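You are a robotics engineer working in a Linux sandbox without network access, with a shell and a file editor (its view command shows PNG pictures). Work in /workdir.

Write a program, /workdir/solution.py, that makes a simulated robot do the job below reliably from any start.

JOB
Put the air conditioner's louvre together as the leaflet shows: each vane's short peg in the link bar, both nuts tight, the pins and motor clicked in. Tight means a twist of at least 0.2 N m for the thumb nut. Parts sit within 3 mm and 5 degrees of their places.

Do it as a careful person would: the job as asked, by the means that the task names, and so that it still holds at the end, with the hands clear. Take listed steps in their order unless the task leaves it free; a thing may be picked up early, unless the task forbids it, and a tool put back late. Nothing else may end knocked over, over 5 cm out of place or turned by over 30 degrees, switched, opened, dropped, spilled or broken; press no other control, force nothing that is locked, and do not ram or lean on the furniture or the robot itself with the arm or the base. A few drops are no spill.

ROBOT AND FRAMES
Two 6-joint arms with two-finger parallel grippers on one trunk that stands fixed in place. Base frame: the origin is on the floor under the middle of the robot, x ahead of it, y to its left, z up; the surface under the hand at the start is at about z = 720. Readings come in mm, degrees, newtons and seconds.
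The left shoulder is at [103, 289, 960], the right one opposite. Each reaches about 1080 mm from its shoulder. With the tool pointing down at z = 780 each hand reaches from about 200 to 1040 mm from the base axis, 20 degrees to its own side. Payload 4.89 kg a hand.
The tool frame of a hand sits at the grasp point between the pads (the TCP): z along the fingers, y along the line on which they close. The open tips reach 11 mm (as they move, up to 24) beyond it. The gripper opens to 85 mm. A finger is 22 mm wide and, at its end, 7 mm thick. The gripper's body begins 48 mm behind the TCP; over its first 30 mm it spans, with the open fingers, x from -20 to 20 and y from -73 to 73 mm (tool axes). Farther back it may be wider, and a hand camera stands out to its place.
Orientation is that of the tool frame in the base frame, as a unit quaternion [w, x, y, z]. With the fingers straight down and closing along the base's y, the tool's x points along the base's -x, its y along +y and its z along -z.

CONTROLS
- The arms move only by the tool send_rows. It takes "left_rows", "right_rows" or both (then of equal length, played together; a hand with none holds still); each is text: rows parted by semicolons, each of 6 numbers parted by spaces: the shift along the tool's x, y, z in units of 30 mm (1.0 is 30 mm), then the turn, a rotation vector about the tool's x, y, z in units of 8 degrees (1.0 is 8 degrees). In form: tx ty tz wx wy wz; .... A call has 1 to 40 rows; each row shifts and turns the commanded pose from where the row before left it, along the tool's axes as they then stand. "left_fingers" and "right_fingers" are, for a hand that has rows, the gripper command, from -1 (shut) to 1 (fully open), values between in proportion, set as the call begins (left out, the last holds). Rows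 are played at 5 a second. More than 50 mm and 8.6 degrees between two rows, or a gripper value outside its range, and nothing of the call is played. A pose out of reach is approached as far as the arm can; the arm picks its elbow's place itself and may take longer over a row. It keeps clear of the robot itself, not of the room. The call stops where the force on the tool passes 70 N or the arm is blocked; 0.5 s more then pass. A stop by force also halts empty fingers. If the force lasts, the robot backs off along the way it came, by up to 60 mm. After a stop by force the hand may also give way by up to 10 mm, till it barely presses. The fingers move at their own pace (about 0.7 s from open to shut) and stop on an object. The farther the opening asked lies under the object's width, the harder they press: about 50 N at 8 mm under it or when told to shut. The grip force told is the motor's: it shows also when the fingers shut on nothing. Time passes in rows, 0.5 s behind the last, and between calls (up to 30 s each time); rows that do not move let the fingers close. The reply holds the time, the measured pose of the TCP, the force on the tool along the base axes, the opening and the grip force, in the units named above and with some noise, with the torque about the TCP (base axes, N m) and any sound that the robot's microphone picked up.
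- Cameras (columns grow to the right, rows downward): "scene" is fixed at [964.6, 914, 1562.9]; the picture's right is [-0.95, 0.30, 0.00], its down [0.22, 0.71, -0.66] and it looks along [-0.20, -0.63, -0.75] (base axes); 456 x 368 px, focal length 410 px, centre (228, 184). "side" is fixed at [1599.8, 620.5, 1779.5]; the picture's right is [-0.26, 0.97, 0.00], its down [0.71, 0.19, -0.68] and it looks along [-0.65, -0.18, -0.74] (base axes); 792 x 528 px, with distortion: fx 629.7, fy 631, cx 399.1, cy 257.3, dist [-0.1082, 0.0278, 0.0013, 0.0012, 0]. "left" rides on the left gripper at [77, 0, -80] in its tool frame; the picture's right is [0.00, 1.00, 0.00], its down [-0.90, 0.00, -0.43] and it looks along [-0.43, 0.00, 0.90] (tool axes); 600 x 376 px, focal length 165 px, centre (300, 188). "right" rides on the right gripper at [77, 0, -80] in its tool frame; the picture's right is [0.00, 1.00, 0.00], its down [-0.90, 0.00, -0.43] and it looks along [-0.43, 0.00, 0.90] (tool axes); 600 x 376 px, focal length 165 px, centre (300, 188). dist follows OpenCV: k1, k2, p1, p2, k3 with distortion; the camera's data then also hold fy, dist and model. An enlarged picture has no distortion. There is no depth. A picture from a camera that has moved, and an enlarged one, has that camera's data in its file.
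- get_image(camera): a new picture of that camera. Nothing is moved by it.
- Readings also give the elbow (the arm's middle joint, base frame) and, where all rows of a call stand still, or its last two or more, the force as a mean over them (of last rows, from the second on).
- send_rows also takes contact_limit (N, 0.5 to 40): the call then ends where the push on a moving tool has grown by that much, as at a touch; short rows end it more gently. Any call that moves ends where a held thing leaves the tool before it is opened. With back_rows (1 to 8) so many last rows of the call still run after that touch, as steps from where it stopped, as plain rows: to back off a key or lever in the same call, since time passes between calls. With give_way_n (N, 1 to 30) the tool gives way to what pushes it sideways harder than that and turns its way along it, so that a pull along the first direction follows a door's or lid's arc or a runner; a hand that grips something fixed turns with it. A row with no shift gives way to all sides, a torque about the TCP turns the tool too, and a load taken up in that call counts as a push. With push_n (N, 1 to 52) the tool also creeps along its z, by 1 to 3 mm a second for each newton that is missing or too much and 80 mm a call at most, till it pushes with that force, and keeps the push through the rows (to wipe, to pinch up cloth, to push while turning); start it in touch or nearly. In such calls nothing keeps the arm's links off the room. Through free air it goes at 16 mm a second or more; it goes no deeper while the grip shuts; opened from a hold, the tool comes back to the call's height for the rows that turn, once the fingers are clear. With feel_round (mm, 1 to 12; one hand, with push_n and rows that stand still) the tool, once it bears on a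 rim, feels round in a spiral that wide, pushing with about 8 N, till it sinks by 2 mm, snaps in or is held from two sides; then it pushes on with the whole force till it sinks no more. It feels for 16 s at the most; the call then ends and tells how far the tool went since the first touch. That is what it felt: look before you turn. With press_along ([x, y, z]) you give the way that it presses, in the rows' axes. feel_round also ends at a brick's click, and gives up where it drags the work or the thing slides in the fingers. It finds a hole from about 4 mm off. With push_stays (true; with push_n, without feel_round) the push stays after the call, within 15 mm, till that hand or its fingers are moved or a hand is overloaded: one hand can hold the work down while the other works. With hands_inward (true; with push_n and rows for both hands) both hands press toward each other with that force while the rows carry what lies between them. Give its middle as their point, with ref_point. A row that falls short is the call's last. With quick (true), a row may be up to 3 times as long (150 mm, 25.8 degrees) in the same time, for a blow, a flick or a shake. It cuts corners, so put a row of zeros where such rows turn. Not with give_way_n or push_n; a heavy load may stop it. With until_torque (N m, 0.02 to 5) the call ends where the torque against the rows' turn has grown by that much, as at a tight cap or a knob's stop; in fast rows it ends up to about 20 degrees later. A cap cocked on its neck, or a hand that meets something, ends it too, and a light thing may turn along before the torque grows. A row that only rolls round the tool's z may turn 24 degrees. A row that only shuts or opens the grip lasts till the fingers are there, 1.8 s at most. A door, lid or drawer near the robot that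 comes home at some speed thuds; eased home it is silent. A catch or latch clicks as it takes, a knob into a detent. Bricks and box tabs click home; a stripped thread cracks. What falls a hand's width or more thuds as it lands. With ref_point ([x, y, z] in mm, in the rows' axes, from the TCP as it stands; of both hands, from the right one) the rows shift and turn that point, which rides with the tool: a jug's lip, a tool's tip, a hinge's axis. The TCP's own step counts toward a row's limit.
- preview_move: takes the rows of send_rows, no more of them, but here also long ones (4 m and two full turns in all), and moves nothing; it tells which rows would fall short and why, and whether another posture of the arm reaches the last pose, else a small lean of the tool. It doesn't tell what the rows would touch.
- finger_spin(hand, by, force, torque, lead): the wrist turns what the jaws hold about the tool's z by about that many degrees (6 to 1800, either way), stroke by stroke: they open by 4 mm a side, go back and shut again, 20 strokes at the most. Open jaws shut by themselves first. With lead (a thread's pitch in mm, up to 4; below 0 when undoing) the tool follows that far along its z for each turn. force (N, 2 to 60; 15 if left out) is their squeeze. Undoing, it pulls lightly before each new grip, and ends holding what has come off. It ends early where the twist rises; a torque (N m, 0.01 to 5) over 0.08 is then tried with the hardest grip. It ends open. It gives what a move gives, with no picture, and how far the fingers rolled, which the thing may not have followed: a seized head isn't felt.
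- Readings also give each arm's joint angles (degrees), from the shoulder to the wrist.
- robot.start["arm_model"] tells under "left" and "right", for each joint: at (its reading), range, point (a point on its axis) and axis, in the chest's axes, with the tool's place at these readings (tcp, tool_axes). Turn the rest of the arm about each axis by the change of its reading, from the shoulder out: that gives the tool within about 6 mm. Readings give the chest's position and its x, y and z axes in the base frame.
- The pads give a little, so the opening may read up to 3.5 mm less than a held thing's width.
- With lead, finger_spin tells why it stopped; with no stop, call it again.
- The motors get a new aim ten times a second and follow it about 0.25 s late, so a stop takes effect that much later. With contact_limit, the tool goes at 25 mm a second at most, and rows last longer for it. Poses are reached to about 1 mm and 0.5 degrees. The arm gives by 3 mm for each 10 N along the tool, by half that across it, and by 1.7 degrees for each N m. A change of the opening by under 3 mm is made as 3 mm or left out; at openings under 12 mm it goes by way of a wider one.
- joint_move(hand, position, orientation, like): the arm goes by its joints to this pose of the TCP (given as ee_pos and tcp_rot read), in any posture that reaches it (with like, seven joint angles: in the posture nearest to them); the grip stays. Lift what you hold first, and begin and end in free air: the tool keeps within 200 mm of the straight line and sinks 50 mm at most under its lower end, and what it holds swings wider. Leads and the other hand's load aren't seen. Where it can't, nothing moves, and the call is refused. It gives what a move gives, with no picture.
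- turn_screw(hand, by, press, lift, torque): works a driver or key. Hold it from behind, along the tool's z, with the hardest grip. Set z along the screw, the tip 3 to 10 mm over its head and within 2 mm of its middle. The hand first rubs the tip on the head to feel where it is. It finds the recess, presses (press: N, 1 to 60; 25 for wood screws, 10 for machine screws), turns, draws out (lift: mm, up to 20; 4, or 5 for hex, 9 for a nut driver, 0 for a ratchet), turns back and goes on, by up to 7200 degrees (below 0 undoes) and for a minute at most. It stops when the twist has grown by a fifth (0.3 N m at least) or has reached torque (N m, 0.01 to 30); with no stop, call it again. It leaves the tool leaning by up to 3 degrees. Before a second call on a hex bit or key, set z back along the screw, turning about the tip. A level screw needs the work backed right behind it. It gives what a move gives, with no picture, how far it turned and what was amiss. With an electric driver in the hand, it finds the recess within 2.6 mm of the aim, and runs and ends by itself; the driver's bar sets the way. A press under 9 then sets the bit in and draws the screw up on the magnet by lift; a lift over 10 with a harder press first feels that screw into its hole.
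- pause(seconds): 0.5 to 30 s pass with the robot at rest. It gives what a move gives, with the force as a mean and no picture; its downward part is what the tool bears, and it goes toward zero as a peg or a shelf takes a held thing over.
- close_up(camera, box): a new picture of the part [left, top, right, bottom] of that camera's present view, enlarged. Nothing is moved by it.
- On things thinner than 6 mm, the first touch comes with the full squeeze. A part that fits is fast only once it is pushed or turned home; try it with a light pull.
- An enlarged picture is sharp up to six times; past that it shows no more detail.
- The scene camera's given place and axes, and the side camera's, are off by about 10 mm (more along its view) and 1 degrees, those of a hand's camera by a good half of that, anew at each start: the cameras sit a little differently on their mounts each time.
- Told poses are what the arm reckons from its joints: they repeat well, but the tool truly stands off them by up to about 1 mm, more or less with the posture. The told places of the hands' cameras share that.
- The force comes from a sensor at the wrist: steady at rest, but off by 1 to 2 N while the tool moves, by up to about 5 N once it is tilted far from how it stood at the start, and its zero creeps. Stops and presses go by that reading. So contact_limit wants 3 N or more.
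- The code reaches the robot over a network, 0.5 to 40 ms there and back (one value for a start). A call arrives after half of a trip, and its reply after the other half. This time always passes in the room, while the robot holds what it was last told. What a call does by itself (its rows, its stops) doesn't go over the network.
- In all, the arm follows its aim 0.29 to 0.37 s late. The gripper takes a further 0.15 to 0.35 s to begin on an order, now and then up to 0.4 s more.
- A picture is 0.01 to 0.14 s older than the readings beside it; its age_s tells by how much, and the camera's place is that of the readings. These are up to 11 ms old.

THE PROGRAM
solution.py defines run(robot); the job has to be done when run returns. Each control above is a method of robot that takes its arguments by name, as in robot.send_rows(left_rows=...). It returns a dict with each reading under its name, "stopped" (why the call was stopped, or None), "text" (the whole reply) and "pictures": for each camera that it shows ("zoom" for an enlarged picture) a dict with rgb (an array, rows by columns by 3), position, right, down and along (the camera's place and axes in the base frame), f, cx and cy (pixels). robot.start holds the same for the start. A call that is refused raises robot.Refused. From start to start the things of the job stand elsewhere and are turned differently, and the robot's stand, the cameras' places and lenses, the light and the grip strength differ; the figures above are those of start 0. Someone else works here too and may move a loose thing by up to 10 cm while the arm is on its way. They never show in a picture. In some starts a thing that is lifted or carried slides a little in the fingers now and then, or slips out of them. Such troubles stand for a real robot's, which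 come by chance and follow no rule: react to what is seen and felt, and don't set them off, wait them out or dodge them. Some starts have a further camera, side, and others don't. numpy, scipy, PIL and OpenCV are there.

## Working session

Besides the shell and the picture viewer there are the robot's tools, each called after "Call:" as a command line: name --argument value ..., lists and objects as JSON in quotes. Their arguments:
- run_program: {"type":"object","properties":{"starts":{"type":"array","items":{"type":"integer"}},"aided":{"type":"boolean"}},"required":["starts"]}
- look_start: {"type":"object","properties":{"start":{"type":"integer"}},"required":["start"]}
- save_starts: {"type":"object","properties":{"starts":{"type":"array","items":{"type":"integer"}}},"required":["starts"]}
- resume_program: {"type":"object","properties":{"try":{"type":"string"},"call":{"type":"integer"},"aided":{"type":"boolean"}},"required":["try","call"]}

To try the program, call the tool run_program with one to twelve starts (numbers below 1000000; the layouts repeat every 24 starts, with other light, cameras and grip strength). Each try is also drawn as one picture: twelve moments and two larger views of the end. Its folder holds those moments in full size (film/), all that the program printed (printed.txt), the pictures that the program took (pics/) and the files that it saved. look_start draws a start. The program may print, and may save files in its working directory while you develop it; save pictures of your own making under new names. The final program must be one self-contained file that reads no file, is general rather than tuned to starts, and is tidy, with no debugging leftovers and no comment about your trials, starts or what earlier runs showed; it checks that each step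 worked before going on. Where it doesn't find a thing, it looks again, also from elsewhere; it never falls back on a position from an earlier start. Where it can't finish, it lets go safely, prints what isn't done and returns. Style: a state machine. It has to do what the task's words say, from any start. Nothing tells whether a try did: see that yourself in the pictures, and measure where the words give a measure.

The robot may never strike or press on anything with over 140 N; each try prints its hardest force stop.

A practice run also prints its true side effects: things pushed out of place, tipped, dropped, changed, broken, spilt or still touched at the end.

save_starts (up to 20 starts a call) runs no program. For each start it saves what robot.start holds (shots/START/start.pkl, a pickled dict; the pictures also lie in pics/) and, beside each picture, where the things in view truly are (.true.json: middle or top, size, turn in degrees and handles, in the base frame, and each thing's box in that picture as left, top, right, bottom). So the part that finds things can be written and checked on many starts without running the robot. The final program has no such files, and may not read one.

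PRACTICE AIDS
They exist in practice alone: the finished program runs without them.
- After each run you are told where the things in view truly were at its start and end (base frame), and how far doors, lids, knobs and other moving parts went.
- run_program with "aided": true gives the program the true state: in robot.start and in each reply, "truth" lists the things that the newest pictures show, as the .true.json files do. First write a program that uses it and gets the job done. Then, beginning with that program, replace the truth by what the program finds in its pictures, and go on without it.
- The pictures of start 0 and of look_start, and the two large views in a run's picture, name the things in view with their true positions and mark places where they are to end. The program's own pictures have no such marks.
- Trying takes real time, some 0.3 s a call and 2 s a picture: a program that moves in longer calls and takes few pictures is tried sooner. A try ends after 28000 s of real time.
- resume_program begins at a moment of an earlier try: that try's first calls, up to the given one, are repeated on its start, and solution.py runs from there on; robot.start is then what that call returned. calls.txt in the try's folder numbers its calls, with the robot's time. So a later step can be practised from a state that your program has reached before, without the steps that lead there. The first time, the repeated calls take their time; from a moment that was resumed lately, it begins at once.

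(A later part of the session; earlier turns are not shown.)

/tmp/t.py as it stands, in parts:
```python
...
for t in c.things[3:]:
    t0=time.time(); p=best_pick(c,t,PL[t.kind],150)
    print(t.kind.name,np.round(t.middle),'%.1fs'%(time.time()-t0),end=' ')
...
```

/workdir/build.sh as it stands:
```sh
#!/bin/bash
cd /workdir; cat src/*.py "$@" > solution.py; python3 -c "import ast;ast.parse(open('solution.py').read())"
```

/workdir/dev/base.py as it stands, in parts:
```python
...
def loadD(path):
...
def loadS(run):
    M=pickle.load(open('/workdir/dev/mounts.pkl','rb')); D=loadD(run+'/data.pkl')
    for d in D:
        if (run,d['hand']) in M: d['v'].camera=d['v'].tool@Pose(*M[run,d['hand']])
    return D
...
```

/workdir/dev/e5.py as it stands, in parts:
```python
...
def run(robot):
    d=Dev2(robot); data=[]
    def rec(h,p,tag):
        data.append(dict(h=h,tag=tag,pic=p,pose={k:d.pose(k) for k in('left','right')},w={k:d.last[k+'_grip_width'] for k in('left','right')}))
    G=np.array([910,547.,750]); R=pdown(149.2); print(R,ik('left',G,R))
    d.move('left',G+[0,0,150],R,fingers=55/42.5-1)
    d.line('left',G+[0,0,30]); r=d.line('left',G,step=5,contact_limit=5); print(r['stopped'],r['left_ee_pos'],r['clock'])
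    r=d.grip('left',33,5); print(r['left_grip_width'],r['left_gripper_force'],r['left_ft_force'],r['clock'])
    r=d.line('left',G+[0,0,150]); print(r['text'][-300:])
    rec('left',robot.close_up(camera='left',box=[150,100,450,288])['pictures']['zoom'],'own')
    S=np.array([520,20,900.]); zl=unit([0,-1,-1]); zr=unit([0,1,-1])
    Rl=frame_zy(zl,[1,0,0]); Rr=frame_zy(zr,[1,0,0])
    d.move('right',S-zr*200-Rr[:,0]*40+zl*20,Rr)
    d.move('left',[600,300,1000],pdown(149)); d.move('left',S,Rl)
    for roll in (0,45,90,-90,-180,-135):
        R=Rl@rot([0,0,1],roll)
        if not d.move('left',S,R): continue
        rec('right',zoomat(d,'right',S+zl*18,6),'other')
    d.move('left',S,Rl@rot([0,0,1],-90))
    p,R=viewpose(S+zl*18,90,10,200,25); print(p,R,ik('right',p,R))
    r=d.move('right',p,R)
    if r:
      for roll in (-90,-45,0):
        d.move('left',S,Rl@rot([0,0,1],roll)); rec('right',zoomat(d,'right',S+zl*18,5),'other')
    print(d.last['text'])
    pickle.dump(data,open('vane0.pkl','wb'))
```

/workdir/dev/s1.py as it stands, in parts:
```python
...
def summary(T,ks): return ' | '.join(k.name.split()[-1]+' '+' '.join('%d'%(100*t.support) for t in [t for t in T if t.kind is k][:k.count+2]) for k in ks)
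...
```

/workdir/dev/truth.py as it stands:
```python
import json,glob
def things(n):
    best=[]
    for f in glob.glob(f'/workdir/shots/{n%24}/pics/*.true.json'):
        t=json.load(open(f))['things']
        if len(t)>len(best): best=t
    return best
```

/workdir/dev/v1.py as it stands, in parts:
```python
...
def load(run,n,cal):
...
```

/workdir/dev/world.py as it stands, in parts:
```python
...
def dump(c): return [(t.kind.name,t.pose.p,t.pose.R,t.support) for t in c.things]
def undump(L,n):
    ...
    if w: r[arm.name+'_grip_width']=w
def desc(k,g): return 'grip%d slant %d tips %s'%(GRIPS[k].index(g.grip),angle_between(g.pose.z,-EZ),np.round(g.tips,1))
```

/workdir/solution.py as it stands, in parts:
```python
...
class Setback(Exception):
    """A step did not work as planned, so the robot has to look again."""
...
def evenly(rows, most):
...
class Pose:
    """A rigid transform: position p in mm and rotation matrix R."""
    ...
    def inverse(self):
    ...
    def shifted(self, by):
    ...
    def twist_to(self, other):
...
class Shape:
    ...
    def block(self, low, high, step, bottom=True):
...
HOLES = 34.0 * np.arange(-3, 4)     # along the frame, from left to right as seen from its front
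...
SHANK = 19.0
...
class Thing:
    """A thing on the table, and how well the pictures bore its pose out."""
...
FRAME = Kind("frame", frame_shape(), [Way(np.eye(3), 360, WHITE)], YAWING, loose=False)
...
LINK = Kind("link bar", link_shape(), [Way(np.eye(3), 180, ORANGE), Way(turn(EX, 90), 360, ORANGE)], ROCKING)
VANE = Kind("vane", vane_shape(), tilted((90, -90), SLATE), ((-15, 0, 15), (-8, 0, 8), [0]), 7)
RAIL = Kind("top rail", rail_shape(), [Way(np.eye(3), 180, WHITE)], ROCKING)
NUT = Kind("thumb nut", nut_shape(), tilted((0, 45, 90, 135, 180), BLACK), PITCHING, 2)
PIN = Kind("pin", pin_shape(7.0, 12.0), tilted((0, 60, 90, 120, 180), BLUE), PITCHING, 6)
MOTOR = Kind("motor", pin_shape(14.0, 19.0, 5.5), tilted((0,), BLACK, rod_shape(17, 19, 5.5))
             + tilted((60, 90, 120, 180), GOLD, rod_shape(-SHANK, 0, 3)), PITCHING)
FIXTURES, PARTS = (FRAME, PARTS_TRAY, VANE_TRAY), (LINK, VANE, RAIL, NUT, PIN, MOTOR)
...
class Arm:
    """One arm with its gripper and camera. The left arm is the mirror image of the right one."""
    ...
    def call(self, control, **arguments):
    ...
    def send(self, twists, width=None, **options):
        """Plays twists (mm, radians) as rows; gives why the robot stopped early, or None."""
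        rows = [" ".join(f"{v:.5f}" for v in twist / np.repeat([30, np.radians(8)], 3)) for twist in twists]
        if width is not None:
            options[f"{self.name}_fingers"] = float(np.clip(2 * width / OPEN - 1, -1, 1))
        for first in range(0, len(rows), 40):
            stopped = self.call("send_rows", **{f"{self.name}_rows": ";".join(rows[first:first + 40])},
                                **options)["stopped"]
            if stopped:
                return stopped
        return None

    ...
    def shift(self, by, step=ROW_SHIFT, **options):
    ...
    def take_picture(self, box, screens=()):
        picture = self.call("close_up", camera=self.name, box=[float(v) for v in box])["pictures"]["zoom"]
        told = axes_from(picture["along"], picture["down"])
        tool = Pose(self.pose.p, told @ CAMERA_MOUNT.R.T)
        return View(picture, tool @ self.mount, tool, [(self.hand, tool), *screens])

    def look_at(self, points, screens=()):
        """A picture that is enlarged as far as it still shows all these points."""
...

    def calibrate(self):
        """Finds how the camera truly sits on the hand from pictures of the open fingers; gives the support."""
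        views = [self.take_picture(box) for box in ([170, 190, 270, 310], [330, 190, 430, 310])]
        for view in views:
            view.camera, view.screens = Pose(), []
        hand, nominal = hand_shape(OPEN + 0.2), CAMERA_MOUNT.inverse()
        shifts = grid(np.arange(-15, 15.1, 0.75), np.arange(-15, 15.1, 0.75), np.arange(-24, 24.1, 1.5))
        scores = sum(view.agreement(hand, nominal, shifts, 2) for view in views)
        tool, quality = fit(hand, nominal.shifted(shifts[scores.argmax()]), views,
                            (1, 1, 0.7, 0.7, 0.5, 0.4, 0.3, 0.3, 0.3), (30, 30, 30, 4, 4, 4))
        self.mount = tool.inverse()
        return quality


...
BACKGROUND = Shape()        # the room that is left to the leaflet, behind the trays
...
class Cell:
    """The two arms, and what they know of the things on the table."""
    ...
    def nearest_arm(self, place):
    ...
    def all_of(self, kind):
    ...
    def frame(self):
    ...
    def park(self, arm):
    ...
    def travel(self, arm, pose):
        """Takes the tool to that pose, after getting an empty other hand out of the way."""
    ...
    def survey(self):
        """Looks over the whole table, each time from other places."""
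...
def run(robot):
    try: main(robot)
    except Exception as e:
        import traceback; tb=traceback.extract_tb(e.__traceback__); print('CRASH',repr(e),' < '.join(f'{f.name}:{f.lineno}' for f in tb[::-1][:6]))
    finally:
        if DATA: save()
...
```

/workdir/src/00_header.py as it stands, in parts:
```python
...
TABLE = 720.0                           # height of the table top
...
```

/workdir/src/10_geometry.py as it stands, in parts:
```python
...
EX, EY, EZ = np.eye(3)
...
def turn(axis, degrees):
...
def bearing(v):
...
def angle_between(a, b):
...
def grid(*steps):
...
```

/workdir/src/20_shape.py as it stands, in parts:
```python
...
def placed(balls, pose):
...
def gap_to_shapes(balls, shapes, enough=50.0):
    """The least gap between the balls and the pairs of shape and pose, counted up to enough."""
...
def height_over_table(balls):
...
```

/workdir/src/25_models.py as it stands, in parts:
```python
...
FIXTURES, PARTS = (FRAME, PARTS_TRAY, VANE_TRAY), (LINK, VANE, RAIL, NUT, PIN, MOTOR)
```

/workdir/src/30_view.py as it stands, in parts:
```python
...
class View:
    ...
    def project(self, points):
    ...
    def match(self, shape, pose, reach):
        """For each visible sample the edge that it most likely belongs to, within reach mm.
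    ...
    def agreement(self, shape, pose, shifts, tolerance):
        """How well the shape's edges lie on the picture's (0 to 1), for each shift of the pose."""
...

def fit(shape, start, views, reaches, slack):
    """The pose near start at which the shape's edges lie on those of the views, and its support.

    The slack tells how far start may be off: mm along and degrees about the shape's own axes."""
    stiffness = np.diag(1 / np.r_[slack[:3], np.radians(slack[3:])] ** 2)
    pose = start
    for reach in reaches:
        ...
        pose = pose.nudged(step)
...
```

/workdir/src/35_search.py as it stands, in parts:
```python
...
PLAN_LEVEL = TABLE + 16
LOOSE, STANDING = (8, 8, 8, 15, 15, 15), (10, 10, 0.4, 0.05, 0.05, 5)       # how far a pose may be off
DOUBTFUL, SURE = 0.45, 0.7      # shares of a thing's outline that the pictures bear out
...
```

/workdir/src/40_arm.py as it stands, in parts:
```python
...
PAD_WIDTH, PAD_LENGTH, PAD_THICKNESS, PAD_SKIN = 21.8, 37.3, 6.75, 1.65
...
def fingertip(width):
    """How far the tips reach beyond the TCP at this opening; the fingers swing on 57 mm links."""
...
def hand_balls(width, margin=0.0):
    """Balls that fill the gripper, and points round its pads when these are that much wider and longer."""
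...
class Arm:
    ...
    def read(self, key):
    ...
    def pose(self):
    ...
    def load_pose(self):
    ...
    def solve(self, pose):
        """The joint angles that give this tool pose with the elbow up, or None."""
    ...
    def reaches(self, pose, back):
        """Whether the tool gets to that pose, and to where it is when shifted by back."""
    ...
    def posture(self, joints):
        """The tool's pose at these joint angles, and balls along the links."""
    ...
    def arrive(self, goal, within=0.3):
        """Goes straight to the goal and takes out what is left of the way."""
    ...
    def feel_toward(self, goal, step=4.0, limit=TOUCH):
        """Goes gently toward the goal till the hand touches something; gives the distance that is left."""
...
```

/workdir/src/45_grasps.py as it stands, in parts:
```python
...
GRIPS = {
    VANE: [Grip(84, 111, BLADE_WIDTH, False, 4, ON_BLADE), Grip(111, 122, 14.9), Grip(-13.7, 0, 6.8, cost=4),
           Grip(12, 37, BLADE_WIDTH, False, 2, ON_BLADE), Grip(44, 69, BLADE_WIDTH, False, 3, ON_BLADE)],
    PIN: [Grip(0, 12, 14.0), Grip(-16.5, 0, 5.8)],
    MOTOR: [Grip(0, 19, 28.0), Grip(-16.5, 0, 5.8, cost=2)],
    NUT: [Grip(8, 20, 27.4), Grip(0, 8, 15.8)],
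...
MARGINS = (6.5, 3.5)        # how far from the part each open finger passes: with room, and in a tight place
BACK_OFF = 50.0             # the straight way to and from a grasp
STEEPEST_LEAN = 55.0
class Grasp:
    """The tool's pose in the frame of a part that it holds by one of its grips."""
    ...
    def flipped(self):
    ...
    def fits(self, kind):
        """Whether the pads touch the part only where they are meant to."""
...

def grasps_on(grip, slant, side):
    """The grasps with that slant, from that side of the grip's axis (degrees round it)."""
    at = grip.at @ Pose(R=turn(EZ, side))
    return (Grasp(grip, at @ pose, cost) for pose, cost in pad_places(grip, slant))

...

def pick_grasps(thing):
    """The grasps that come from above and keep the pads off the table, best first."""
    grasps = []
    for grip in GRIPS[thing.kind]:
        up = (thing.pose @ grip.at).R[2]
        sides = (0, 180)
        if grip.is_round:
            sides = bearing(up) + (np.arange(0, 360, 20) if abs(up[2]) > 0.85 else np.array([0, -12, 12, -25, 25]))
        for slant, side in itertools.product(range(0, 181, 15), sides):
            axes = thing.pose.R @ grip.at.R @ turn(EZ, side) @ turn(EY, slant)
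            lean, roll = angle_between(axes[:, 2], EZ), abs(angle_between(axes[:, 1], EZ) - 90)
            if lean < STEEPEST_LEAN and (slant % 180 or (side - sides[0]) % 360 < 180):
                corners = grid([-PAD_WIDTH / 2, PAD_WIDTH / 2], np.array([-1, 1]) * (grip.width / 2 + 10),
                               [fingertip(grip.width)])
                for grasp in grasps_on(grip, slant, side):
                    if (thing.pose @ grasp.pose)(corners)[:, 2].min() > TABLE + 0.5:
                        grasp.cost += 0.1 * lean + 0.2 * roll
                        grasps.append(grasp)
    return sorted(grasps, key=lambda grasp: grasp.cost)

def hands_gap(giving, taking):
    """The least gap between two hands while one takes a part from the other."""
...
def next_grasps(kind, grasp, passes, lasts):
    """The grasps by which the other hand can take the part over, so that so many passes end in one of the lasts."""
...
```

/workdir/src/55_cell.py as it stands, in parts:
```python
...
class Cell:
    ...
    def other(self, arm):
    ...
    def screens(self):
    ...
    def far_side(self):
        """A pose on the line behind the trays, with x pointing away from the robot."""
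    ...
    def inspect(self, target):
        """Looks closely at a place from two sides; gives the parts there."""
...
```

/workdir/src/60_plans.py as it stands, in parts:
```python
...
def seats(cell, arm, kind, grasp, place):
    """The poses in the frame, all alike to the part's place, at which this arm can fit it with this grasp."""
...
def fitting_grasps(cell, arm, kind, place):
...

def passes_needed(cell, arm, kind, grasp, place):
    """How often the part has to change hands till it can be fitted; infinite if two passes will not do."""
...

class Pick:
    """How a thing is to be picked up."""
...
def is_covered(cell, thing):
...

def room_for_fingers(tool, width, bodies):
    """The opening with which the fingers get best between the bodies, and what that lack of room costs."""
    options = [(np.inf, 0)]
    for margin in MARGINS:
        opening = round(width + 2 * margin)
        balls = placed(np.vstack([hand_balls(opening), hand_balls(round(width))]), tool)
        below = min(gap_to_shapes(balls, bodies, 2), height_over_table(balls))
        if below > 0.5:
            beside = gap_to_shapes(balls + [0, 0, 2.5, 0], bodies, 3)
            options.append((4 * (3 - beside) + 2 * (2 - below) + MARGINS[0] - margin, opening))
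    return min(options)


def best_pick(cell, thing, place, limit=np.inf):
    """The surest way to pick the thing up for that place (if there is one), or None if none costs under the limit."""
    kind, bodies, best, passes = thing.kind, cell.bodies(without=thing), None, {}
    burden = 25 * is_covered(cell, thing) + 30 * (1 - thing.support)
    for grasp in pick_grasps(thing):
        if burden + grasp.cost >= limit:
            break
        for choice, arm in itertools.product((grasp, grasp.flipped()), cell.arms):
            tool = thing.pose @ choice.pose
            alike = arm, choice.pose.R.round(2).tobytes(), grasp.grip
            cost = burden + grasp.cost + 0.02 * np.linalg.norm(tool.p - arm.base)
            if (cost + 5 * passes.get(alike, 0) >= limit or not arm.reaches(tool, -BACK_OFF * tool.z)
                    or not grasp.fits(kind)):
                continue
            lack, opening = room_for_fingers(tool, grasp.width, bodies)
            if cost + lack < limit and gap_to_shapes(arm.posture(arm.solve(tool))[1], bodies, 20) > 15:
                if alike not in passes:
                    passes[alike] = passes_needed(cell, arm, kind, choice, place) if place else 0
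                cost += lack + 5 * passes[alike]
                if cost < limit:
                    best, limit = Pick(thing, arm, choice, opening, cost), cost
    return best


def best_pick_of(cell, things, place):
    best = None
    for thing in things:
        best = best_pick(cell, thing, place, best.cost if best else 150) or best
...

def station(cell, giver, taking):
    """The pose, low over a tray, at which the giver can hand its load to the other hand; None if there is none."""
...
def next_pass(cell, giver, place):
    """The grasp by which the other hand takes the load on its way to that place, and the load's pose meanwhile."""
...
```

```bash
cd /workdir && sed -i "s/if (run,d\['hand'\]) in M:/if (run,d.get('hand')) in M:/" dev/base.py && python3 /tmp/t.py
```

```text
[770.03 235.32 743.11] [891.26 111.28 719.11] [ 0.7  -0.72  0.  ]
link bar [536.  -7. 746.] 0.7s left grip0 slant 0 tips [0.  0.  5.7] open 55 cost 22 lean 2
vane [855. 446. 729.] 3.9s left grip1 slant 105 tips [  2.4   0.7 126.5] open 28 cost 45 lean 16
      -> right grip3 slant 135 tips [-7.8  4.8 32.3] gap 10.0 [526. -41. 869.] [-0.3 -0.7 -0.7] [-0.3  1.  -0.1] 0.1s
      -> left grip0 slant 0 tips [ 0.   4.8 85.7] gap 10.0 [520.   2. 845.] [-0.   0.9 -0.4] [ 0.  -0.9 -0.4] 0.0s
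vane [977. 533. 729.] 1.5s left grip2 slant 89 tips [  3.5  -0.3 -12.8] open 20 cost 48 lean 1
      -> right grip3 slant 135 tips [-7.8  4.8 32.3] gap 6.4 [494.  -8. 859.] [-0.3 -0.9 -0.2] [-0.3  0.9 -0.2] 0.3s
      -> left grip0 slant 0 tips [ 0.   4.8 85.7] gap 10.0 [520.   2. 845.] [-0.   0.9 -0.4] [ 0.  -0.9 -0.4] 0.0s
vane [948. 426. 738.] 12.8s left grip1 slant 105 tips [  1.4   0.1 124.7] open 28 cost 46 lean 8
      -> right grip3 slant 135 tips [-7.8  4.8 32.3] gap 10.0 [531. -40. 867.] [-0.3 -0.7 -0.7] [-0.3  1.  -0.1] 0.1s
      -> left grip0 slant 0 tips [ 0.   4.8 85.7] gap 10.0 [520.   2. 845.] [-0.   0.9 -0.4] [ 0.  -0.9 -0.4] 0.0s
vane [1073.  383.  742.] 7.5s left grip3 slant 119 tips [ 2.8  4.8 29.6] open 52 cost 58 lean 32
      -> right grip4 slant 89 tips [-9.5  4.8 56.5] gap 6.6 [520. -19. 849.] [ 0.  -1.  -0.3] [-0.   1.  -0.3] 0.4s
      -> left grip0 slant 0 tips [ 0.   4.8 85.7] gap 10.0 [520. -16. 835.] [-0.   0.4 -0.9] [ 0.  -0.9 -0.4] 0.1s
vane [999. 360. 735.] 4.7s left grip2 slant 89 tips [  7.8   1.6 -12.8] open 20 cost 51 lean 15
      -> right grip4 slant 135 tips [-7.8  4.8 64.3] gap 10.0 [543.  -0. 835.] [ 0.2 -0.9 -0.3] [ 0.2  0.9 -0.3] 0.2s
      -> left grip0 slant 0 tips [ 0.   4.8 85.7] gap 10.0 [520. -13. 839.] [-0.   0.9 -0.4] [ 0.  -0.9 -0.4] 0.0s
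vane [852. 516. 734.] 16.4s left grip2 slant 89 tips [  9.5   0.4 -12.8] open 20 cost 44 lean 2
      -> right grip4 slant 135 tips [-7.8  4.8 64.3] gap 10.0 [539.   1. 833.] [ 0.2 -0.9 -0.3] [ 0.2  0.9 -0.3] 0.3s
      -> left grip0 slant 0 tips [ 0.   4.8 85.7] gap 10.0 [520. -13. 839.] [-0.   0.9 -0.4] [ 0.  -0.9 -0.4] 0.0s
vane [1086.  419.  732.] 0.7s NONE
top rail [583.  37. 740.] 0.2s left grip0 slant 0 tips [ 0.  -0.  -3.5] open 47 cost 19 lean 1
thumb nut [ 485. -145.  731.] 41.3s left grip0 slant 0 tips [0.  0.  9.7] open 40 cost 23 lean 3
thumb nut [396. -45. 731.] 26.3s left grip0 slant 0 tips [0.  0.  9.7] open 40 cost 23 lean 2
pin [433. 146. 729.] 14.1s right grip1 slant 75 tips [  1.8  -0.  -15. ] open 13 cost 35 lean 5Traceback (most recent call last):
  File "/tmp/t.py", line 14, in <module>
    t0=time.time(); g,pose=next_pass(c,a,PL[t.kind]); b=c.other(a)
                           ~~~~~~~~~^^^^^^^^^^^^^^^^
  File "/workdir/src/60_plans.py", line 125, in next_pass
    raise Setback(f"the {giver.load.name} cannot be passed on as it is held")
Setback: the pin cannot be passed on as it is held
```

```bash
cd /workdir && python3 - <<'E'
p='src/45_grasps.py'; s=open(p).read()
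a=s.index("def pick_grasps"); b=s.index("def hands_gap")
s=s[:a]+'''def pick_grasps(thing):
    """For each way for the tool to come from above, the grasps that keep the pads off the table, best first."""
    for grip in GRIPS[thing.kind]:
        up = (thing.pose @ grip.at).R[2]
        sides = (0, 180)
        if grip.is_round:
            sides = bearing(up) + (np.arange(0, 360, 15) if abs(up[2]) > 0.85 else np.array([0, -12, 12, -25, 25]))
        corners = grid([-PAD_WIDTH / 2, PAD_WIDTH / 2], np.array([-1, 1]) * (grip.width / 2 + 10), [fingertip(grip.width)])
        for slant, side in itertools.product(range(0, 181, 15), sides):
            axes = thing.pose.R @ grip.at.R @ turn(EZ, side) @ turn(EY, slant)
            lean, roll = angle_between(axes[:, 2], EZ), abs(angle_between(axes[:, 1], EZ) - 90)
            if lean < STEEPEST_LEAN and (slant % 180 or (side - sides[0]) % 360 < 179):
                grasps = [grasp for grasp in grasps_on(grip, slant, side, 0.12 * lean + 0.2 * roll)
                          if thing.pose(grasp.pose(corners))[:, 2].min() > TABLE + 0.5]
                yield from [grasps] if grasps else []


'''+s[b:]
s=s.replace("def grasps_on(grip, slant, side):","def grasps_on(grip, slant, side, extra=0.0):").replace("Grasp(grip, at @ pose, cost) for","Grasp(grip, at @ pose, cost + extra) for")
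open(p,'w').write(s)
p='src/60_plans.py'; s=open(p).read()
a=s.index("def passes_needed"); b=s.index("class Pick")
s=s[:a]+s[b:]
a=s.index("def room_for_fingers"); b=s.index("def station")
s=s[:a]+'''def room_for_fingers(tool, width, bodies):
    """What the lack of room between the bodies costs, and the opening with which the fingers get in best."""
    options = [(np.inf, 0)]
    for margin in MARGINS:
        opening = round(width + 2 * margin)
        balls = placed(np.vstack([hand_balls(opening), hand_balls(round(width))]), tool)
        below = min(gap_to_shapes(balls, bodies, 2), height_over_table(balls))
        if below > 0.5:
            beside = gap_to_shapes(balls + [0, 0, 2.5, 0], bodies, 3)
            options.append((4 * (3 - beside) + 2 * (2 - below) + MARGINS[0] - margin, opening))
    return min(options)


def roomiest(thing, arm, grasps, bodies):
    """The best pick by one of these grasps, which all have the same direction; None if none has room."""
    best = None
    for grasp in itertools.islice((grasp for grasp in grasps if grasp.fits(thing.kind)), 14):
        if best and grasp.cost >= best.cost:
            break
        lack, opening = room_for_fingers(thing.pose @ grasp.pose, grasp.width, bodies)
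        if grasp.cost + lack < (best.cost if best else np.inf):
            best = Pick(thing, arm, grasp, opening, grasp.cost + lack)
    return best


def best_pick(cell, things, place):
    """The surest way to pick up one of these things of a kind for that place, or just to move it; None if none."""
    kind, options = things[0].kind, []
    lasts = {arm: fitting_grasps(cell, arm, kind, place) if place else [] for arm in cell.arms}
    for thing in things:
        burden = 25 * is_covered(cell, thing) + 30 * (1 - thing.support)
        for grasps, flip, arm in itertools.product(pick_grasps(thing), (False, True), cell.arms):
            grasps = [grasp.flipped() for grasp in grasps] if flip else grasps
            tool = thing.pose @ grasps[0].pose
            if arm.reaches(tool, -BACK_OFF * tool.z):
                ready = not place or seats(cell, arm, kind, grasps[0], place)
                for passes in [0] if ready else [n for n, fitter in ((1, cell.other(arm)), (2, arm)) if lasts[fitter]]:
                    cost = burden + 5 * passes + 0.02 * np.linalg.norm(tool.p - arm.base)
                    options.append((cost + grasps[0].cost, cost, thing, arm, grasps, passes))
    picks = []
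    for least, cost, thing, arm, grasps, passes in sorted(options, key=lambda option: option[0]):
        if picks and (least >= min(pick.cost for pick in picks) or len(picks) > 7):
            break
        bodies = cell.bodies(without=thing)
        pick = roomiest(thing, arm, grasps, bodies)
        tool = pick and thing.pose @ pick.grasp.pose
        if (pick and arm.reaches(tool, -BACK_OFF * tool.z)
                and gap_to_shapes(arm.posture(arm.solve(tool))[1], bodies, 20) > 15
                and (not passes or any(next_grasps(kind, pick.grasp, passes, lasts[cell.other(arm) if passes == 1 else arm])))):
            pick.cost += cost
            picks.append(pick)
    return min(picks, key=lambda pick: pick.cost, default=None)


'''+s[b:]
open(p,'w').write(s)
E
sed -i 's/best_pick(c,t,PL\[t.kind\],150)/best_pick(c,[t],PL[t.kind])/' /tmp/t.py; python3 /tmp/t.py | grep -v -- "->.*gap \(10\|[6-9]\)\..* 0\.[0-3]s"
```

```text
[770.03 235.32 743.11] [891.26 111.28 719.11] [ 0.7  -0.72  0.  ]
link bar [536.  -7. 746.] 0.3s left grip0 slant 0 tips [0.  0.  5.7] open 55 cost 22 lean 2
vane [855. 446. 729.] 2.9s left grip1 slant 105 tips [  2.4   0.7 126.5] open 28 cost 45 lean 16
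vane [977. 533. 729.] 0.8s left grip2 slant 89 tips [  3.5  -0.3 -12.8] open 20 cost 48 lean 1
vane [948. 426. 738.] 1.8s left grip1 slant 105 tips [  1.4   0.1 124.7] open 28 cost 46 lean 8
vane [1073.  383.  742.] 1.8s left grip2 slant 75 tips [  3.9   0.  -17.2] open 20 cost 71 lean 34
      -> right grip4 slant 135 tips [-7.8  4.8 64.3] gap 10.0 [518.   3. 871.] [-0.  -1.  -0.3] [-0.   1.  -0.3] 0.4s
vane [999. 360. 735.] 1.5s left grip2 slant 89 tips [  7.8   1.6 -12.8] open 20 cost 51 lean 15
vane [852. 516. 734.] 1.2s left grip2 slant 89 tips [  9.5   0.4 -12.8] open 20 cost 44 lean 2
vane [1086.  419.  732.] 0.2s NONE
top rail [583.  37. 740.] 0.3s left grip0 slant 0 tips [ 0.  -0.  -3.5] open 47 cost 19 lean 1
thumb nut [ 485. -145.  731.] 5.3s left grip0 slant 0 tips [0.  0.  9.7] open 40 cost 24 lean 3
thumb nut [396. -45. 731.] 1.7s left grip0 slant 0 tips [0.  0.  9.7] open 40 cost 23 lean 2
pin [433. 146. 729.] 5.8s left grip0 slant 89 tips [ 3.4 -0.8  7.5] open 27 cost 33 lean 15
      -> right grip1 slant 135 tips [ -0.   -6.7 -10. ] gap 2.6 [529. -24. 825.] [ 0.1 -0.6 -0.8] [ 0.1  0.6 -0.8] 0.3s
pin [515. -32. 730.] 4.8s left grip0 slant 89 tips [ 5. -0.  6.] open 27 cost 28 lean 0
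      -> right grip1 slant 135 tips [ -0.   -6.7 -10. ] gap 2.4 [529. -22. 827.] [ 0.1 -0.7 -0.7] [ 0.1  0.7 -0.7] 0.3s
pin [400. 107. 735.] 1.1s left grip0 slant 0 tips [0.  0.  1.7] open 27 cost 19 lean 7
pin [368.  41. 729.] 4.2s NONE
pin [ 421. -107.  727.] 1.4s NONE
pin [414. -94. 733.] 3.4s left grip0 slant 0 tips [0.  0.  1.7] open 27 cost 36 lean 13
motor [426.  -7. 739.] 1.5s left grip0 slant 0 tips [0.  0.  1.7] open 41 cost 28 lean 3
```

```bash
cd /workdir && cat >> dev/world.py <<'E'
CEN={'vane':(0,4.75,53),'pin':(0,0,-3.5),'thumb nut':(0,0,10),'link bar':(0,0,5.75),'top rail':(0,0,5),'frame':(0,0,61),'motor':(0,0,0)}
def err(t,n):
    if t.kind.name not in CEN: return None
    c=t.pose(CEN[t.kind.name]); T=[x for x in things(n) if t.kind.name in x['name'] and (t.kind.name!='frame' or 'vane' not in x['name'])]
    if not T: return None
    x=min(T,key=lambda x:np.linalg.norm(c-x['centre'])); e=c-x['centre']
    return (np.round(e,1).tolist(),round(angle_between(t.pose.z,EZ)-x['tilt'])) if np.linalg.norm(e)<15 else None
E
cat > /tmp/t2.py <<'E'
exec(open('/workdir/dev/world.py').read())
c=undump(pickle.load(open('/tmp/w36.pkl','rb')),36)
for t in c.things: print(t.kind.name,'%.2f'%t.support,t.pose.p,err(t,36))
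D=loadD('/workdir/runs/012_start36/data.pkl'); C=[d for d in D if d['tag'] in 'ab']
for a,b in zip(C[::2],C[1::2]):
    it=iter([a['v'],b['v']]); c.view_of=lambda *a,**k: next(it); t0=time.time()
    P,_=c.inspect(a['target']); print('--',np.round(a['target']),'%.1fs'%(time.time()-t0),'angle %.0f'%angle_between(a['v'].camera.p-a['target'],b['v'].camera.p-a['target']),[round(t.pose.p[2],1) for t in c.things[:3]])
    for t in P: print('   ',t.kind.name,'%.2f'%t.support,err(t,36),'gap to trays/table %.1f'%min(gap_to_shapes(placed(t.kind.shape.balls,t.pose),[x.body for x in c.things[1:3]]),height_over_table(placed(t.kind.shape.balls,t.pose))))
print(summary(c.things,PARTS) if 0 else [(t.kind.name[-4:],round(t.support,2)) for t in c.things])
E
python3 /tmp/t2.py
```

```text
frame 0.91 [770.03 235.32 743.11] ([-1.0, 1.3, -0.9], 0)
parts tray 0.74 [519.59 -21.26 719.69] None
vane tray 0.57 [954.51 409.2  719.81] None
link bar 0.89 [535.8   -7.1  740.59] ([-0.3, 0.8, -1.7], 2)
vane 0.80 [898.88 471.68 729.98] ([-1.0, 0.8, -0.6], -1)
vane 0.80 [936.27 563.73 728.35] ([-0.5, 1.3, -2.7], -1)
vane 0.78 [947.88 476.29 744.86] ([-0.4, 0.6, -2.4], -1)
vane 0.71 [1062.76  432.86  746.54] ([-1.0, 1.9, -0.6], -1)
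vane 0.70 [988.77 408.8  743.3 ] ([-0.7, -2.6, -8.4], -1)
vane 0.70 [801.98 522.42 732.78] ([-1.3, 2.4, 1.2], -4)
vane 0.58 [1064.89  373.41  728.91] ([-2.2, 0.4, -1.3], -1)
top rail 0.97 [583.17  37.53 734.91] ([-0.9, 0.5, -1.1], 1)
thumb nut 0.92 [ 485.64 -145.59  721.87] ([-0.7, 0.9, -2.1], 3)
thumb nut 0.83 [396.33 -45.09 722.34] ([-0.7, 0.6, -1.7], 2)
pin 0.96 [437.99 149.31 730.12] ([-0.8, 0.3, 2.5], -10)
pin 0.95 [516.05 -37.38 729.63] ([-0.6, 1.1, -1.4], 0)
pin 0.92 [400.42 106.81 740.33] ([3.2, 7.2, 9.9], -83)
pin 0.86 [362.75  37.83 729.66] ([-1.3, 0.7, -1.4], -2)
pin 0.83 [ 415.11 -105.05  726.86] None
pin 0.48 [412.88 -93.69 738.3 ] None
motor 0.59 [426.2   -6.97 743.32] None
-- [855. 446. 729.] 1.5s angle 25 [np.float64(743.1), np.float64(719.7), np.float64(720.2)]
    vane 0.87 ([-2.3, 0.6, 1.0], 0) gap to trays/table 0.6
    vane 0.90 ([-0.5, 0.6, -0.7], 0) gap to trays/table -2.1
-- [977. 533. 729.] 1.2s angle 26 [np.float64(743.1), np.float64(719.7), np.float64(720.3)]
    vane 0.92 ([-0.6, 0.2, -1.2], 1) gap to trays/table -2.2
    vane 0.79 ([-0.2, 0.0, -0.6], -1) gap to trays/table -0.2
-- [948. 426. 740.] 1.3s angle 25 [np.float64(743.1), np.float64(719.7), np.float64(721.0)]
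    vane 0.93 ([-0.2, 0.5, -0.4], 0) gap to trays/table -2.1
    vane 0.88 ([-0.2, 0.4, -1.4], 0) gap to trays/table -1.7
-- [426.  -7. 739.] 1.7s angle 25 [np.float64(743.1), np.float64(719.9), np.float64(721.0)]
    thumb nut 0.92 ([-0.0, 0.0, -0.1], 3) gap to trays/table -0.0
    pin 0.84 ([0.1, 0.3, -1.0], -3) gap to trays/table -0.1
    pin 0.87 None gap to trays/table -0.4
    pin 0.98 ([-0.7, 0.0, 0.3], -1) gap to trays/table 0.9
    motor 0.70 None gap to trays/table -9.2
-- [ 485. -145.  731.] 1.2s angle 25 [np.float64(743.1), np.float64(720.0), np.float64(721.0)]
    thumb nut 0.95 ([-0.1, -0.1, -0.2], 1) gap to trays/table -0.3
    thumb nut 0.95 ([-0.5, 0.6, -0.5], 2) gap to trays/table -0.6
    pin 0.89 None gap to trays/table 0.0
    pin 0.86 None gap to trays/table -0.4
-- [434. 147. 724.] 1.2s angle 25 [np.float64(743.1), np.float64(720.0), np.float64(721.0)]
    pin 0.86 ([-1.0, 0.7, 0.3], -1) gap to trays/table 0.8
    pin 0.96 ([-1.0, 0.4, 0.6], -2) gap to trays/table 1.2
-- [515. -32. 730.] 1.8s angle 25 [np.float64(743.1), np.float64(720.2), np.float64(721.0)]
    link bar 0.92 ([-0.0, 0.6, -0.1], 0) gap to trays/table -0.5
    thumb nut 0.98 ([0.2, 0.1, 0.3], 2) gap to trays/table -0.0
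    pin 0.76 None gap to trays/table -0.4
    pin 0.86 None gap to trays/table 0.1
    motor 0.79 None gap to trays/table -9.9
    pin 0.91 ([0.0, 0.6, -0.2], -2) gap to trays/table 0.2
[('rame', np.float64(0.91)), ('tray', np.float64(0.74)), ('tray', np.float64(0.57)), (' bar', np.float64(0.92)), ('vane', np.float64(0.93)), ('vane', np.float64(0.92)), ('vane', np.float64(0.88)), ('vane', np.float64(0.87)), ('vane', np.float64(0.71)), ('vane', np.float64(0.7)), ('vane', np.float64(0.58)), ('rail', np.float64(0.97)), (' nut', np.float64(0.98)), (' nut', np.float64(0.95)), ('pin', np.float64(0.98)), ('pin', np.float64(0.96)), ('pin', np.float64(0.91)), ('pin', np.float64(0.86)), ('pin', np.float64(0.86)), ('pin', np.float64(0.76)), ('otor', np.float64(0.79))]
```

```bash
cd /workdir && python3 - <<'E'
p='src/35_search.py'; s=open(p).read()
s=s.replace("(10, 10, 0.4, 0.05, 0.05, 5)","(10, 10, 0.02, 0.05, 0.05, 5)")
open(p,'w').write(s)
p='src/30_view.py'; s=open(p).read()
s=s.replace('''def fit(shape, start, views, reaches, slack):''','''def fit(shape, start, views, reaches, slack, anchor=None):''')
s=s.replace('''    The slack tells how far start may be off: mm along and degrees about the shape's own axes."""
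    stiffness = np.diag(1 / np.r_[slack[:3], np.radians(slack[3:])] ** 2)
''','''    The slack tells how far start may be off: mm along and degrees about its own axes, or those of the anchor."""
    link = (anchor or start).inverse() @ start
    transfer = np.block([[link.R, np.cross(link.p, link.R.T).T], [np.zeros((3, 3)), link.R]])
    stiffness = transfer.T @ np.diag(1 / np.r_[slack[:3], np.radians(slack[3:])] ** 2) @ transfer
''')
open(p,'w').write(s)
E
cat > src/65_skills.py <<'E'


# ---------------------------------------------------------------- picking up and passing on

FINE = (3, 2.2, 1.5, 1, 0.8, 0.6, 0.5, 0.4)     # how far edges are looked for, round by round
IN_HAND = (4, 0.5, 4, 5, 10, 5)
SQUEEZE = {VANE: 6, LINK: 6, RAIL: 8, NUT: 10, PIN: 10, MOTOR: 10}      # by how much the opening asked is too small


def corners_of(shape, pose, margin=6):
    """Points that a picture has to take in to show the whole body."""
    balls = placed(evenly(shape.balls, 60), pose)
    return (balls[:, None, :3] + (balls[:, 3:, None] + margin) * np.vstack([np.eye(3), -np.eye(3)])).reshape(-1, 3)


def check_hold(arm):
    if not -3.5 < arm.width - arm.grasp.width < 2.5:
        raise Setback(f"the {arm.load.name} is not in the {arm.name} hand as it should be")


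def measure_load(arm, view):
    """Finds from a picture of the hand's own camera how the load sits in the fingers."""
    check_hold(arm)
    shape, pads = arm.load.shape, view.tool.shifted(18 * view.tool.z)
    expected = view.tool @ arm.grasp.pose.inverse()
    pose, quality = fit(shape, expected, [view], FINE, IN_HAND, pads)
    if quality < SURE:
        shifts = grid(np.arange(-12, 12.1, 1), [0], np.arange(-6, 12.1, 1)) @ pads.R.T
        rolls = (-20, 0, 20) if arm.load is VANE and arm.grasp.grip.is_round else (0,)
        starts = []
        for pitch, roll in itertools.product(np.arange(-30, 31, 2.5), rolls):
            start = pads @ Pose(R=turn(EY, pitch)) @ pads.inverse() @ expected @ Pose(R=turn(EZ, roll))
            scores = view.agreement(shape, start, shifts, 3)
            starts.append((scores.max(), start.shifted(shifts[scores.argmax()])))
        others = [fit(shape, start, [view], FINE, IN_HAND, pads)
                  for _, start in sorted(starts, key=lambda entry: -entry[0])[:3]]
        pose, quality = max((pose, quality), *others, key=lambda entry: entry[1])
    if quality < DOUBTFUL:
        raise Setback(f"the {arm.load.name} is not seen in the {arm.name} hand")
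    arm.grasp = Grasp(arm.grasp.grip, pose.inverse() @ view.tool)


def look_at_load(arm):
    measure_load(arm, arm.look_at(corners_of(arm.load.shape, arm.load_pose)))


def close_on(arm, kind, grasp, goal):
    """Goes the last of the way to a grasp, stopping at a touch, and shuts the fingers."""
    arm.arrive(goal.shifted(-24 * goal.z))
    left = arm.feel_toward(goal, 2.5)
    if left > 3.5:
        arm.shift(-BACK_OFF * goal.z)
        raise Setback(f"the fingers met something on their way to the {kind.name}")
    if left > 0.9:
        arm.shift(-1.0 * goal.z)
    arm.grip(grasp.width - SQUEEZE[kind])


def pick_up(cell, pick):
    thing, arm, grasp = pick.thing, pick.arm, pick.grasp
    goal = thing.pose @ grasp.pose
    cell.travel(arm, goal.shifted(-BACK_OFF * goal.z), pick.opening)
    view = arm.look_at(corners_of(*thing.body), cell.bodies(without=thing))
    pose, quality = fit(thing.kind.shape, thing.pose, [view], FINE[1:], (1, 1, 0.4, 2, 2, 2), Pose(goal.p))
    if quality < 0.6 * thing.support:
        raise Setback(f"the {thing.kind.name} is no longer where it was seen")
    close_on(arm, thing.kind, grasp, goal.shifted(pose(grasp.tips) - thing.pose(grasp.tips)))
    cell.things.remove(thing)
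    arm.load, arm.grasp = thing.kind, Grasp(grasp.grip, pose.inverse() @ arm.pose)
    check_hold(arm)
    if arm.shift(20 * EZ, 5) or arm.shift(45 * EZ, 15):
        raise Setback(f"the {thing.kind.name} does not come up")
    look_at_load(arm)


def hand_over(cell, giver, place):
    """Passes the load to the other hand, which it gives back."""
    taker, kind = cell.other(giver), giver.load
    taking, pose = next_pass(cell, giver, place)
    opening = taking.width + 2 * MARGINS[0]
    cell.travel(giver, pose @ giver.grasp.pose)
    check_hold(giver)
    goal = giver.load_pose @ taking.pose
    cell.travel(taker, goal.shifted(-BACK_OFF * goal.z), opening)
    view = taker.look_at(corners_of(kind.shape, giver.load_pose), [(giver.hand, giver.pose)])
    pose, quality = fit(kind.shape, giver.load_pose, [view], FINE, (1, 1, 1, 1.5, 1.5, 1.5), giver.pose)
    if quality < DOUBTFUL:
        raise Setback(f"the {kind.name} is not seen where the {giver.name} hand holds it")
    close_on(taker, kind, taking, pose @ taking.pose)
    taker.load, taker.grasp = kind, Grasp(taking.grip, pose.inverse() @ taker.pose)
    check_hold(taker)
    giver.grip(giver.grasp.width + 2 * MARGINS[0])
    giver.load = None
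    giver.shift(-BACK_OFF * giver.pose.z, 12)
    cell.park(giver)
    look_at_load(taker)
    return taker


# ---------------------------------------------------------------- fitting

ENTRY = {LINK: 7, VANE: 16, RAIL: 22, NUT: 12, PIN: SHANK, MOTOR: SHANK}       # height over its place at first touch


def line_up(cell, arm, place):
    """Brings the load to just over its place; gives the pose in which it is to end."""
    kind = arm.load
    options = seats(cell, arm, kind, arm.grasp, place)
    seat = min(options, key=lambda pose: abs(arm.solve(cell.frame.pose @ pose @ arm.grasp.pose)[5]))
    cell.travel(arm, (cell.frame.pose @ seat @ arm.grasp.pose).shifted(CLEAR_OF_FRAME[kind] * EZ))
    guide = next((part for part in cell.fitted if part.kind is RAIL), Thing(FRAME, Pose()))
    guide_pose, views = cell.frame.pose @ guide.pose, []
    for height in (ENTRY[kind] + 6, ENTRY[kind] + 2):
        target = guide_pose @ guide.pose.inverse() @ seat
        region = np.vstack([corners_of(kind.shape, arm.load_pose), corners_of(kind.shape, target, 40)])
        views.append(arm.look_at(region, cell.screens()))
        measure_load(arm, views[-1])
        views[-1].screens.append((kind.shape, arm.load_pose))
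        guide_pose, quality = fit(guide.kind.shape, guide_pose, views[-1:], FINE, (3, 3, 0.1, 0.1, 0.1, 1), target)
        if quality < DOUBTFUL:
            raise Setback(f"the {guide.kind.name} is not where it was")
        target = guide_pose @ guide.pose.inverse() @ seat
        if kind in ROUND:
            target = target @ Pose(R=turn(EZ, bearing(arm.load_pose.x) - bearing(target.x)))
        bring(arm, target.shifted(height * EZ))
    cell.frame.pose = guide_pose @ guide.pose.inverse()
    return target


def bring(arm, pose):
    """Takes the load to that pose, with the error of the wrist's angles taken out at its lower end."""
    arm.arrive(pose @ arm.grasp.pose, 0.6)
    end = -ENTRY[arm.load] * EZ * (arm.load in (VANE, PIN, MOTOR))
    arm.arrive(arm.pose.shifted(pose(end) - arm.load_pose(end)), 0.2)
E
cat > dev/lib2.py <<'E'

import pickle,time,os,sys
np.set_printoptions(precision=2,suppress=True,linewidth=170,legacy='1.25')
DATA=[]; ROBOT=[None]; NFIT=[0]; T0=time.time()
def keep(v,tag,**k):
    DATA.append(dict(tag=tag,rgb=v.rgb.astype(np.uint8),f=v.f,cx=v.centre[0]+.5,cy=v.centre[1]+.5,cam=(v.camera.p,v.camera.R),tool=(v.tool.p,v.tool.R),w=k.pop('w',85),**k)); return v
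def save(name='data.pkl'): pickle.dump(DATA,open(name,'wb'))
LOG=open('log.txt','a',buffering=1)
def log(*a): print('[%d]'%NCALL[0],*a,file=LOG)
NCALL=[0]
KINDS={k.name:k for k in FIXTURES+PARTS}; SHAPES={id(k.shape):k.name for k in FIXTURES+PARTS}
_call=Arm.call
def _logged(self,control,**k):
    r=_call(self,control,**k); NCALL[0]+=1
    if control!='close_up':
        rows=k.get(self.name+'_rows',''); opts={a:b for a,b in k.items() if not a.endswith('_rows')}
        log(self.name[0],control[:6],rows.count(';')+1,opts or '',self.pose.p,'w%.1f'%self.width,'F',self.read('ft_force'),'STOP '+str(r['stopped']) if r.get('stopped') else '',
            r['text'] if control not in('send_rows','pause') or 'push_n' in k or any(w in r['text'] for w in('ound','click','thud','short')) else '')
    return r
Arm.call=_logged
_fit=fit
def fit(shape,start,views,reaches,slack,anchor=None):
    pose,q=_fit(shape,start,views,reaches,slack,anchor); who=sys._getframe(1).f_code.co_name
    if who not in('refit','calibrate'):
        NFIT[0]+=1; a=anchor or start; tw=(a.inverse()@pose@start.inverse()@a); tw=Pose().twist_to(tw)
        log('   fit#%d'%NFIT[0],who,SHAPES.get(id(shape)),'q%.2f'%q,'d',tw[:3],np.degrees(tw[3:]))
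        v=views[-1]; im=(255*(v.rgb[:,:,::-1]/255.)**.7).astype(np.uint8)
        for r in v.match(shape,pose,0.5):
            ok=r[8]>0.1 and abs(r[6])<0.35+0.8*r[7]
            cv2.circle(im,tuple(int(x) for x in np.round(v.project(r[:3])*8)),7,(0,255,0) if ok else (0,0,255),-1,cv2.LINE_AA,3)
        cv2.putText(im,'%d %s %.2f'%(NFIT[0],who,q),(5,15),0,0.5,(0,255,255),1)
        os.makedirs('fits',exist_ok=True); cv2.imwrite('fits/%03d.jpg'%NFIT[0],im)
    return pose,q
def desc(k,g): return 'grip%d slant %d tips %s'%(GRIPS[k].index(g.grip),angle_between(g.pose.z,-EZ),np.round(g.tips,1))
def store(c,name):
    T=lambda L:[(t.kind.name,t.pose.p,t.pose.R,t.support) for t in L]
    pickle.dump(dict(call=NCALL[0],things=T(c.things),fitted=T(c.fitted),surveys=c.surveys,arms=[((a.mount.p,a.mount.R),a.load and (a.load.name,GRIPS[a.load].index(a.grasp.grip),a.grasp.pose.p,a.grasp.pose.R)) for a in c.arms]),open('state_%d.pkl'%NCALL[0],'wb'))
    log('=== state',NCALL[0],name)
def restore(c,path):
    d=pickle.load(open(path,'rb')); T=lambda L:[Thing(KINDS[a],Pose(p,R),s) for a,p,R,s in L]
    NCALL[0]=d['call']; c.things=T(d['things']); c.fitted=T(d['fitted']); c.surveys=d['surveys']; c.surroundings[1:]=[(BACKGROUND,c.far_side())]
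    for a,(m,l) in zip(c.arms,d['arms']):
        a.mount=Pose(*m)
        if l: a.load=KINDS[l[0]]; a.grasp=Grasp(GRIPS[a.load][l[1]],Pose(l[2],l[3]))
def run(robot):
    try: main(robot)
    except Exception as e:
        import traceback; tb=traceback.extract_tb(e.__traceback__); m=('CRASH',repr(e),' < '.join(f'{f.name}:{f.lineno}' for f in tb[::-1][:6])); print(*m); log(*m)
    finally:
        log('wall %.0f cpu %.0f'%(time.time()-T0,time.process_time()))
        if DATA: save()
E
cat > dev/e9.py <<'E'
PL={LINK:Pose([0,18,-1]),RAIL:Pose([0,0,124])}
def fetch(c,kind,place):
    for t in sorted(c.all_of(kind),key=lambda t:np.linalg.norm(t.middle-c.nearest_arm(t.middle).base)-1000*t.support):
        P,_=c.inspect(t.middle); P=[p for p in P if p.kind is kind]
        p=P and best_pick(c,P,place)
        if p: break
    log('pick',p.arm.name,desc(kind,p.grasp),p.opening,p.cost,p.thing.middle)
    pick_up(c,p); a=p.arm; store(c,'picked')
    while not seats(c,a,kind,a.grasp,place):
        a=hand_over(c,a,place); log('passed',desc(kind,a.grasp)); store(c,'passed')
    return a
def put(c,a,place,extra=2):
    kind=a.load; target=line_up(c,a,place); store(c,'lined up')
    h=a.load_pose.p[2]-target.p[2]
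    a.feel_toward(a.pose.shifted(-(h+extra)*EZ),2); log('height left',a.load_pose.p-target.p)
    a.call('pause',seconds=0.5)
    a.grip(a.width+10); a.load=None; c.fitted.append(Thing(kind,place)); a.shift(50*EZ,10)
    v=a.look_at(corners_of(kind.shape,target,30),c.screens()); fit(kind.shape,target,[v],FINE,(2,2,2,2,2,3)); a.shift(60*EZ); store(c,'fitted')
def main(robot):
    c=Cell(robot)
    for a in c.arms: a.calibrate()
    c.survey(); store(c,'surveyed')
    put(c,fetch(c,LINK,PL[LINK]),PL[LINK],4)
    for x in HOLES[:2]:
        put(c,fetch(c,VANE,Pose([x,0,0])),Pose([x,0,0]))
E
./build.sh dev/lib2.py dev/e9.py; python3 -m pyflakes solution.py 2>&1 | head
```

```text
python3.13: No module named pyflakes
```

Call:
run_program --starts '[36]'

```text
start 36: the program ran to its end; ended at 335 s after 187 calls; force stops 0; side effects: none; picture: runs/013_start36/film.png
truly, at the start (base frame, mm): louvre frame middle [771.0, 234.0, 805.0], turned 142.0 degrees; link bar middle [536.0, -8.0, 748.0], turned -47.0 degrees; louvre vane middle [1090.0, 421.0, 733.0], turned 45.0 degrees; louvre vane middle [948.0, 423.0, 740.0], turned 129.0 degrees; louvre vane middle [854.0, 444.0, 730.0], turned 115.0 degrees; louvre vane middle [1000.0, 360.0, 743.0], turned 139.0 degrees; louvre vane middle [856.0, 513.0, 733.0], turned 135.0 degrees; louvre vane middle [979.0, 530.0, 732.0], turned 48.0 degrees; louvre vane middle [1074.0, 379.0, 742.0], turned 103.0 degrees; top rail middle [584.0, 37.0, 741.0], turned -47.0 degrees; thumb nut middle [486.0, -146.0, 734.0], turned 38.0 degrees; thumb nut middle [397.0, -46.0, 734.0], turned -5.0 degrees; pivot pin middle [367.0, 39.0, 731.0], turned -59.0 degrees; pivot pin middle [516.0, -35.0, 731.0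], turned -170.0 degrees; pivot pin middle [397.0, 100.0, 727.0], turned 154.0 degrees; pivot pin middle [436.0, 147.0, 727.0], turned 129.0 degrees
truly, at the end (base frame, mm): louvre frame middle [771.0, 234.0, 805.0], turned 142.0 degrees; link bar middle [760.0, 220.0, 748.0], turned 142.0 degrees; louvre vane middle [1090.0, 421.0, 733.0], turned 45.0 degrees; louvre vane middle [948.0, 423.0, 740.0], turned 129.0 degrees; louvre vane middle [779.0, 99.0, 726.0], turned 175.0 degrees; louvre vane middle [1000.0, 360.0, 743.0], turned 139.0 degrees; louvre vane middle [828.0, 104.0, 740.0], turned -131.0 degrees; louvre vane middle [979.0, 530.0, 732.0], turned 48.0 degrees; louvre vane middle [1074.0, 379.0, 742.0], turned 103.0 degrees; top rail middle [584.0, 37.0, 741.0], turned -47.0 degrees; thumb nut middle [486.0, -146.0, 734.0], turned 38.0 degrees; thumb nut middle [397.0, -46.0, 734.0], turned -5.0 degrees; pivot pin middle [367.0, 39.0, 731.0], turned -59.0 degrees; pivot pin middle [516.0, -35.0, 731.0], turned -170.0 degrees; pivot pin middle [397.0, 100.0, 727.0], turned 154.0 degrees; pivot pin middle [436.0, 147.0, 727.0], turned 129.0 degrees
```

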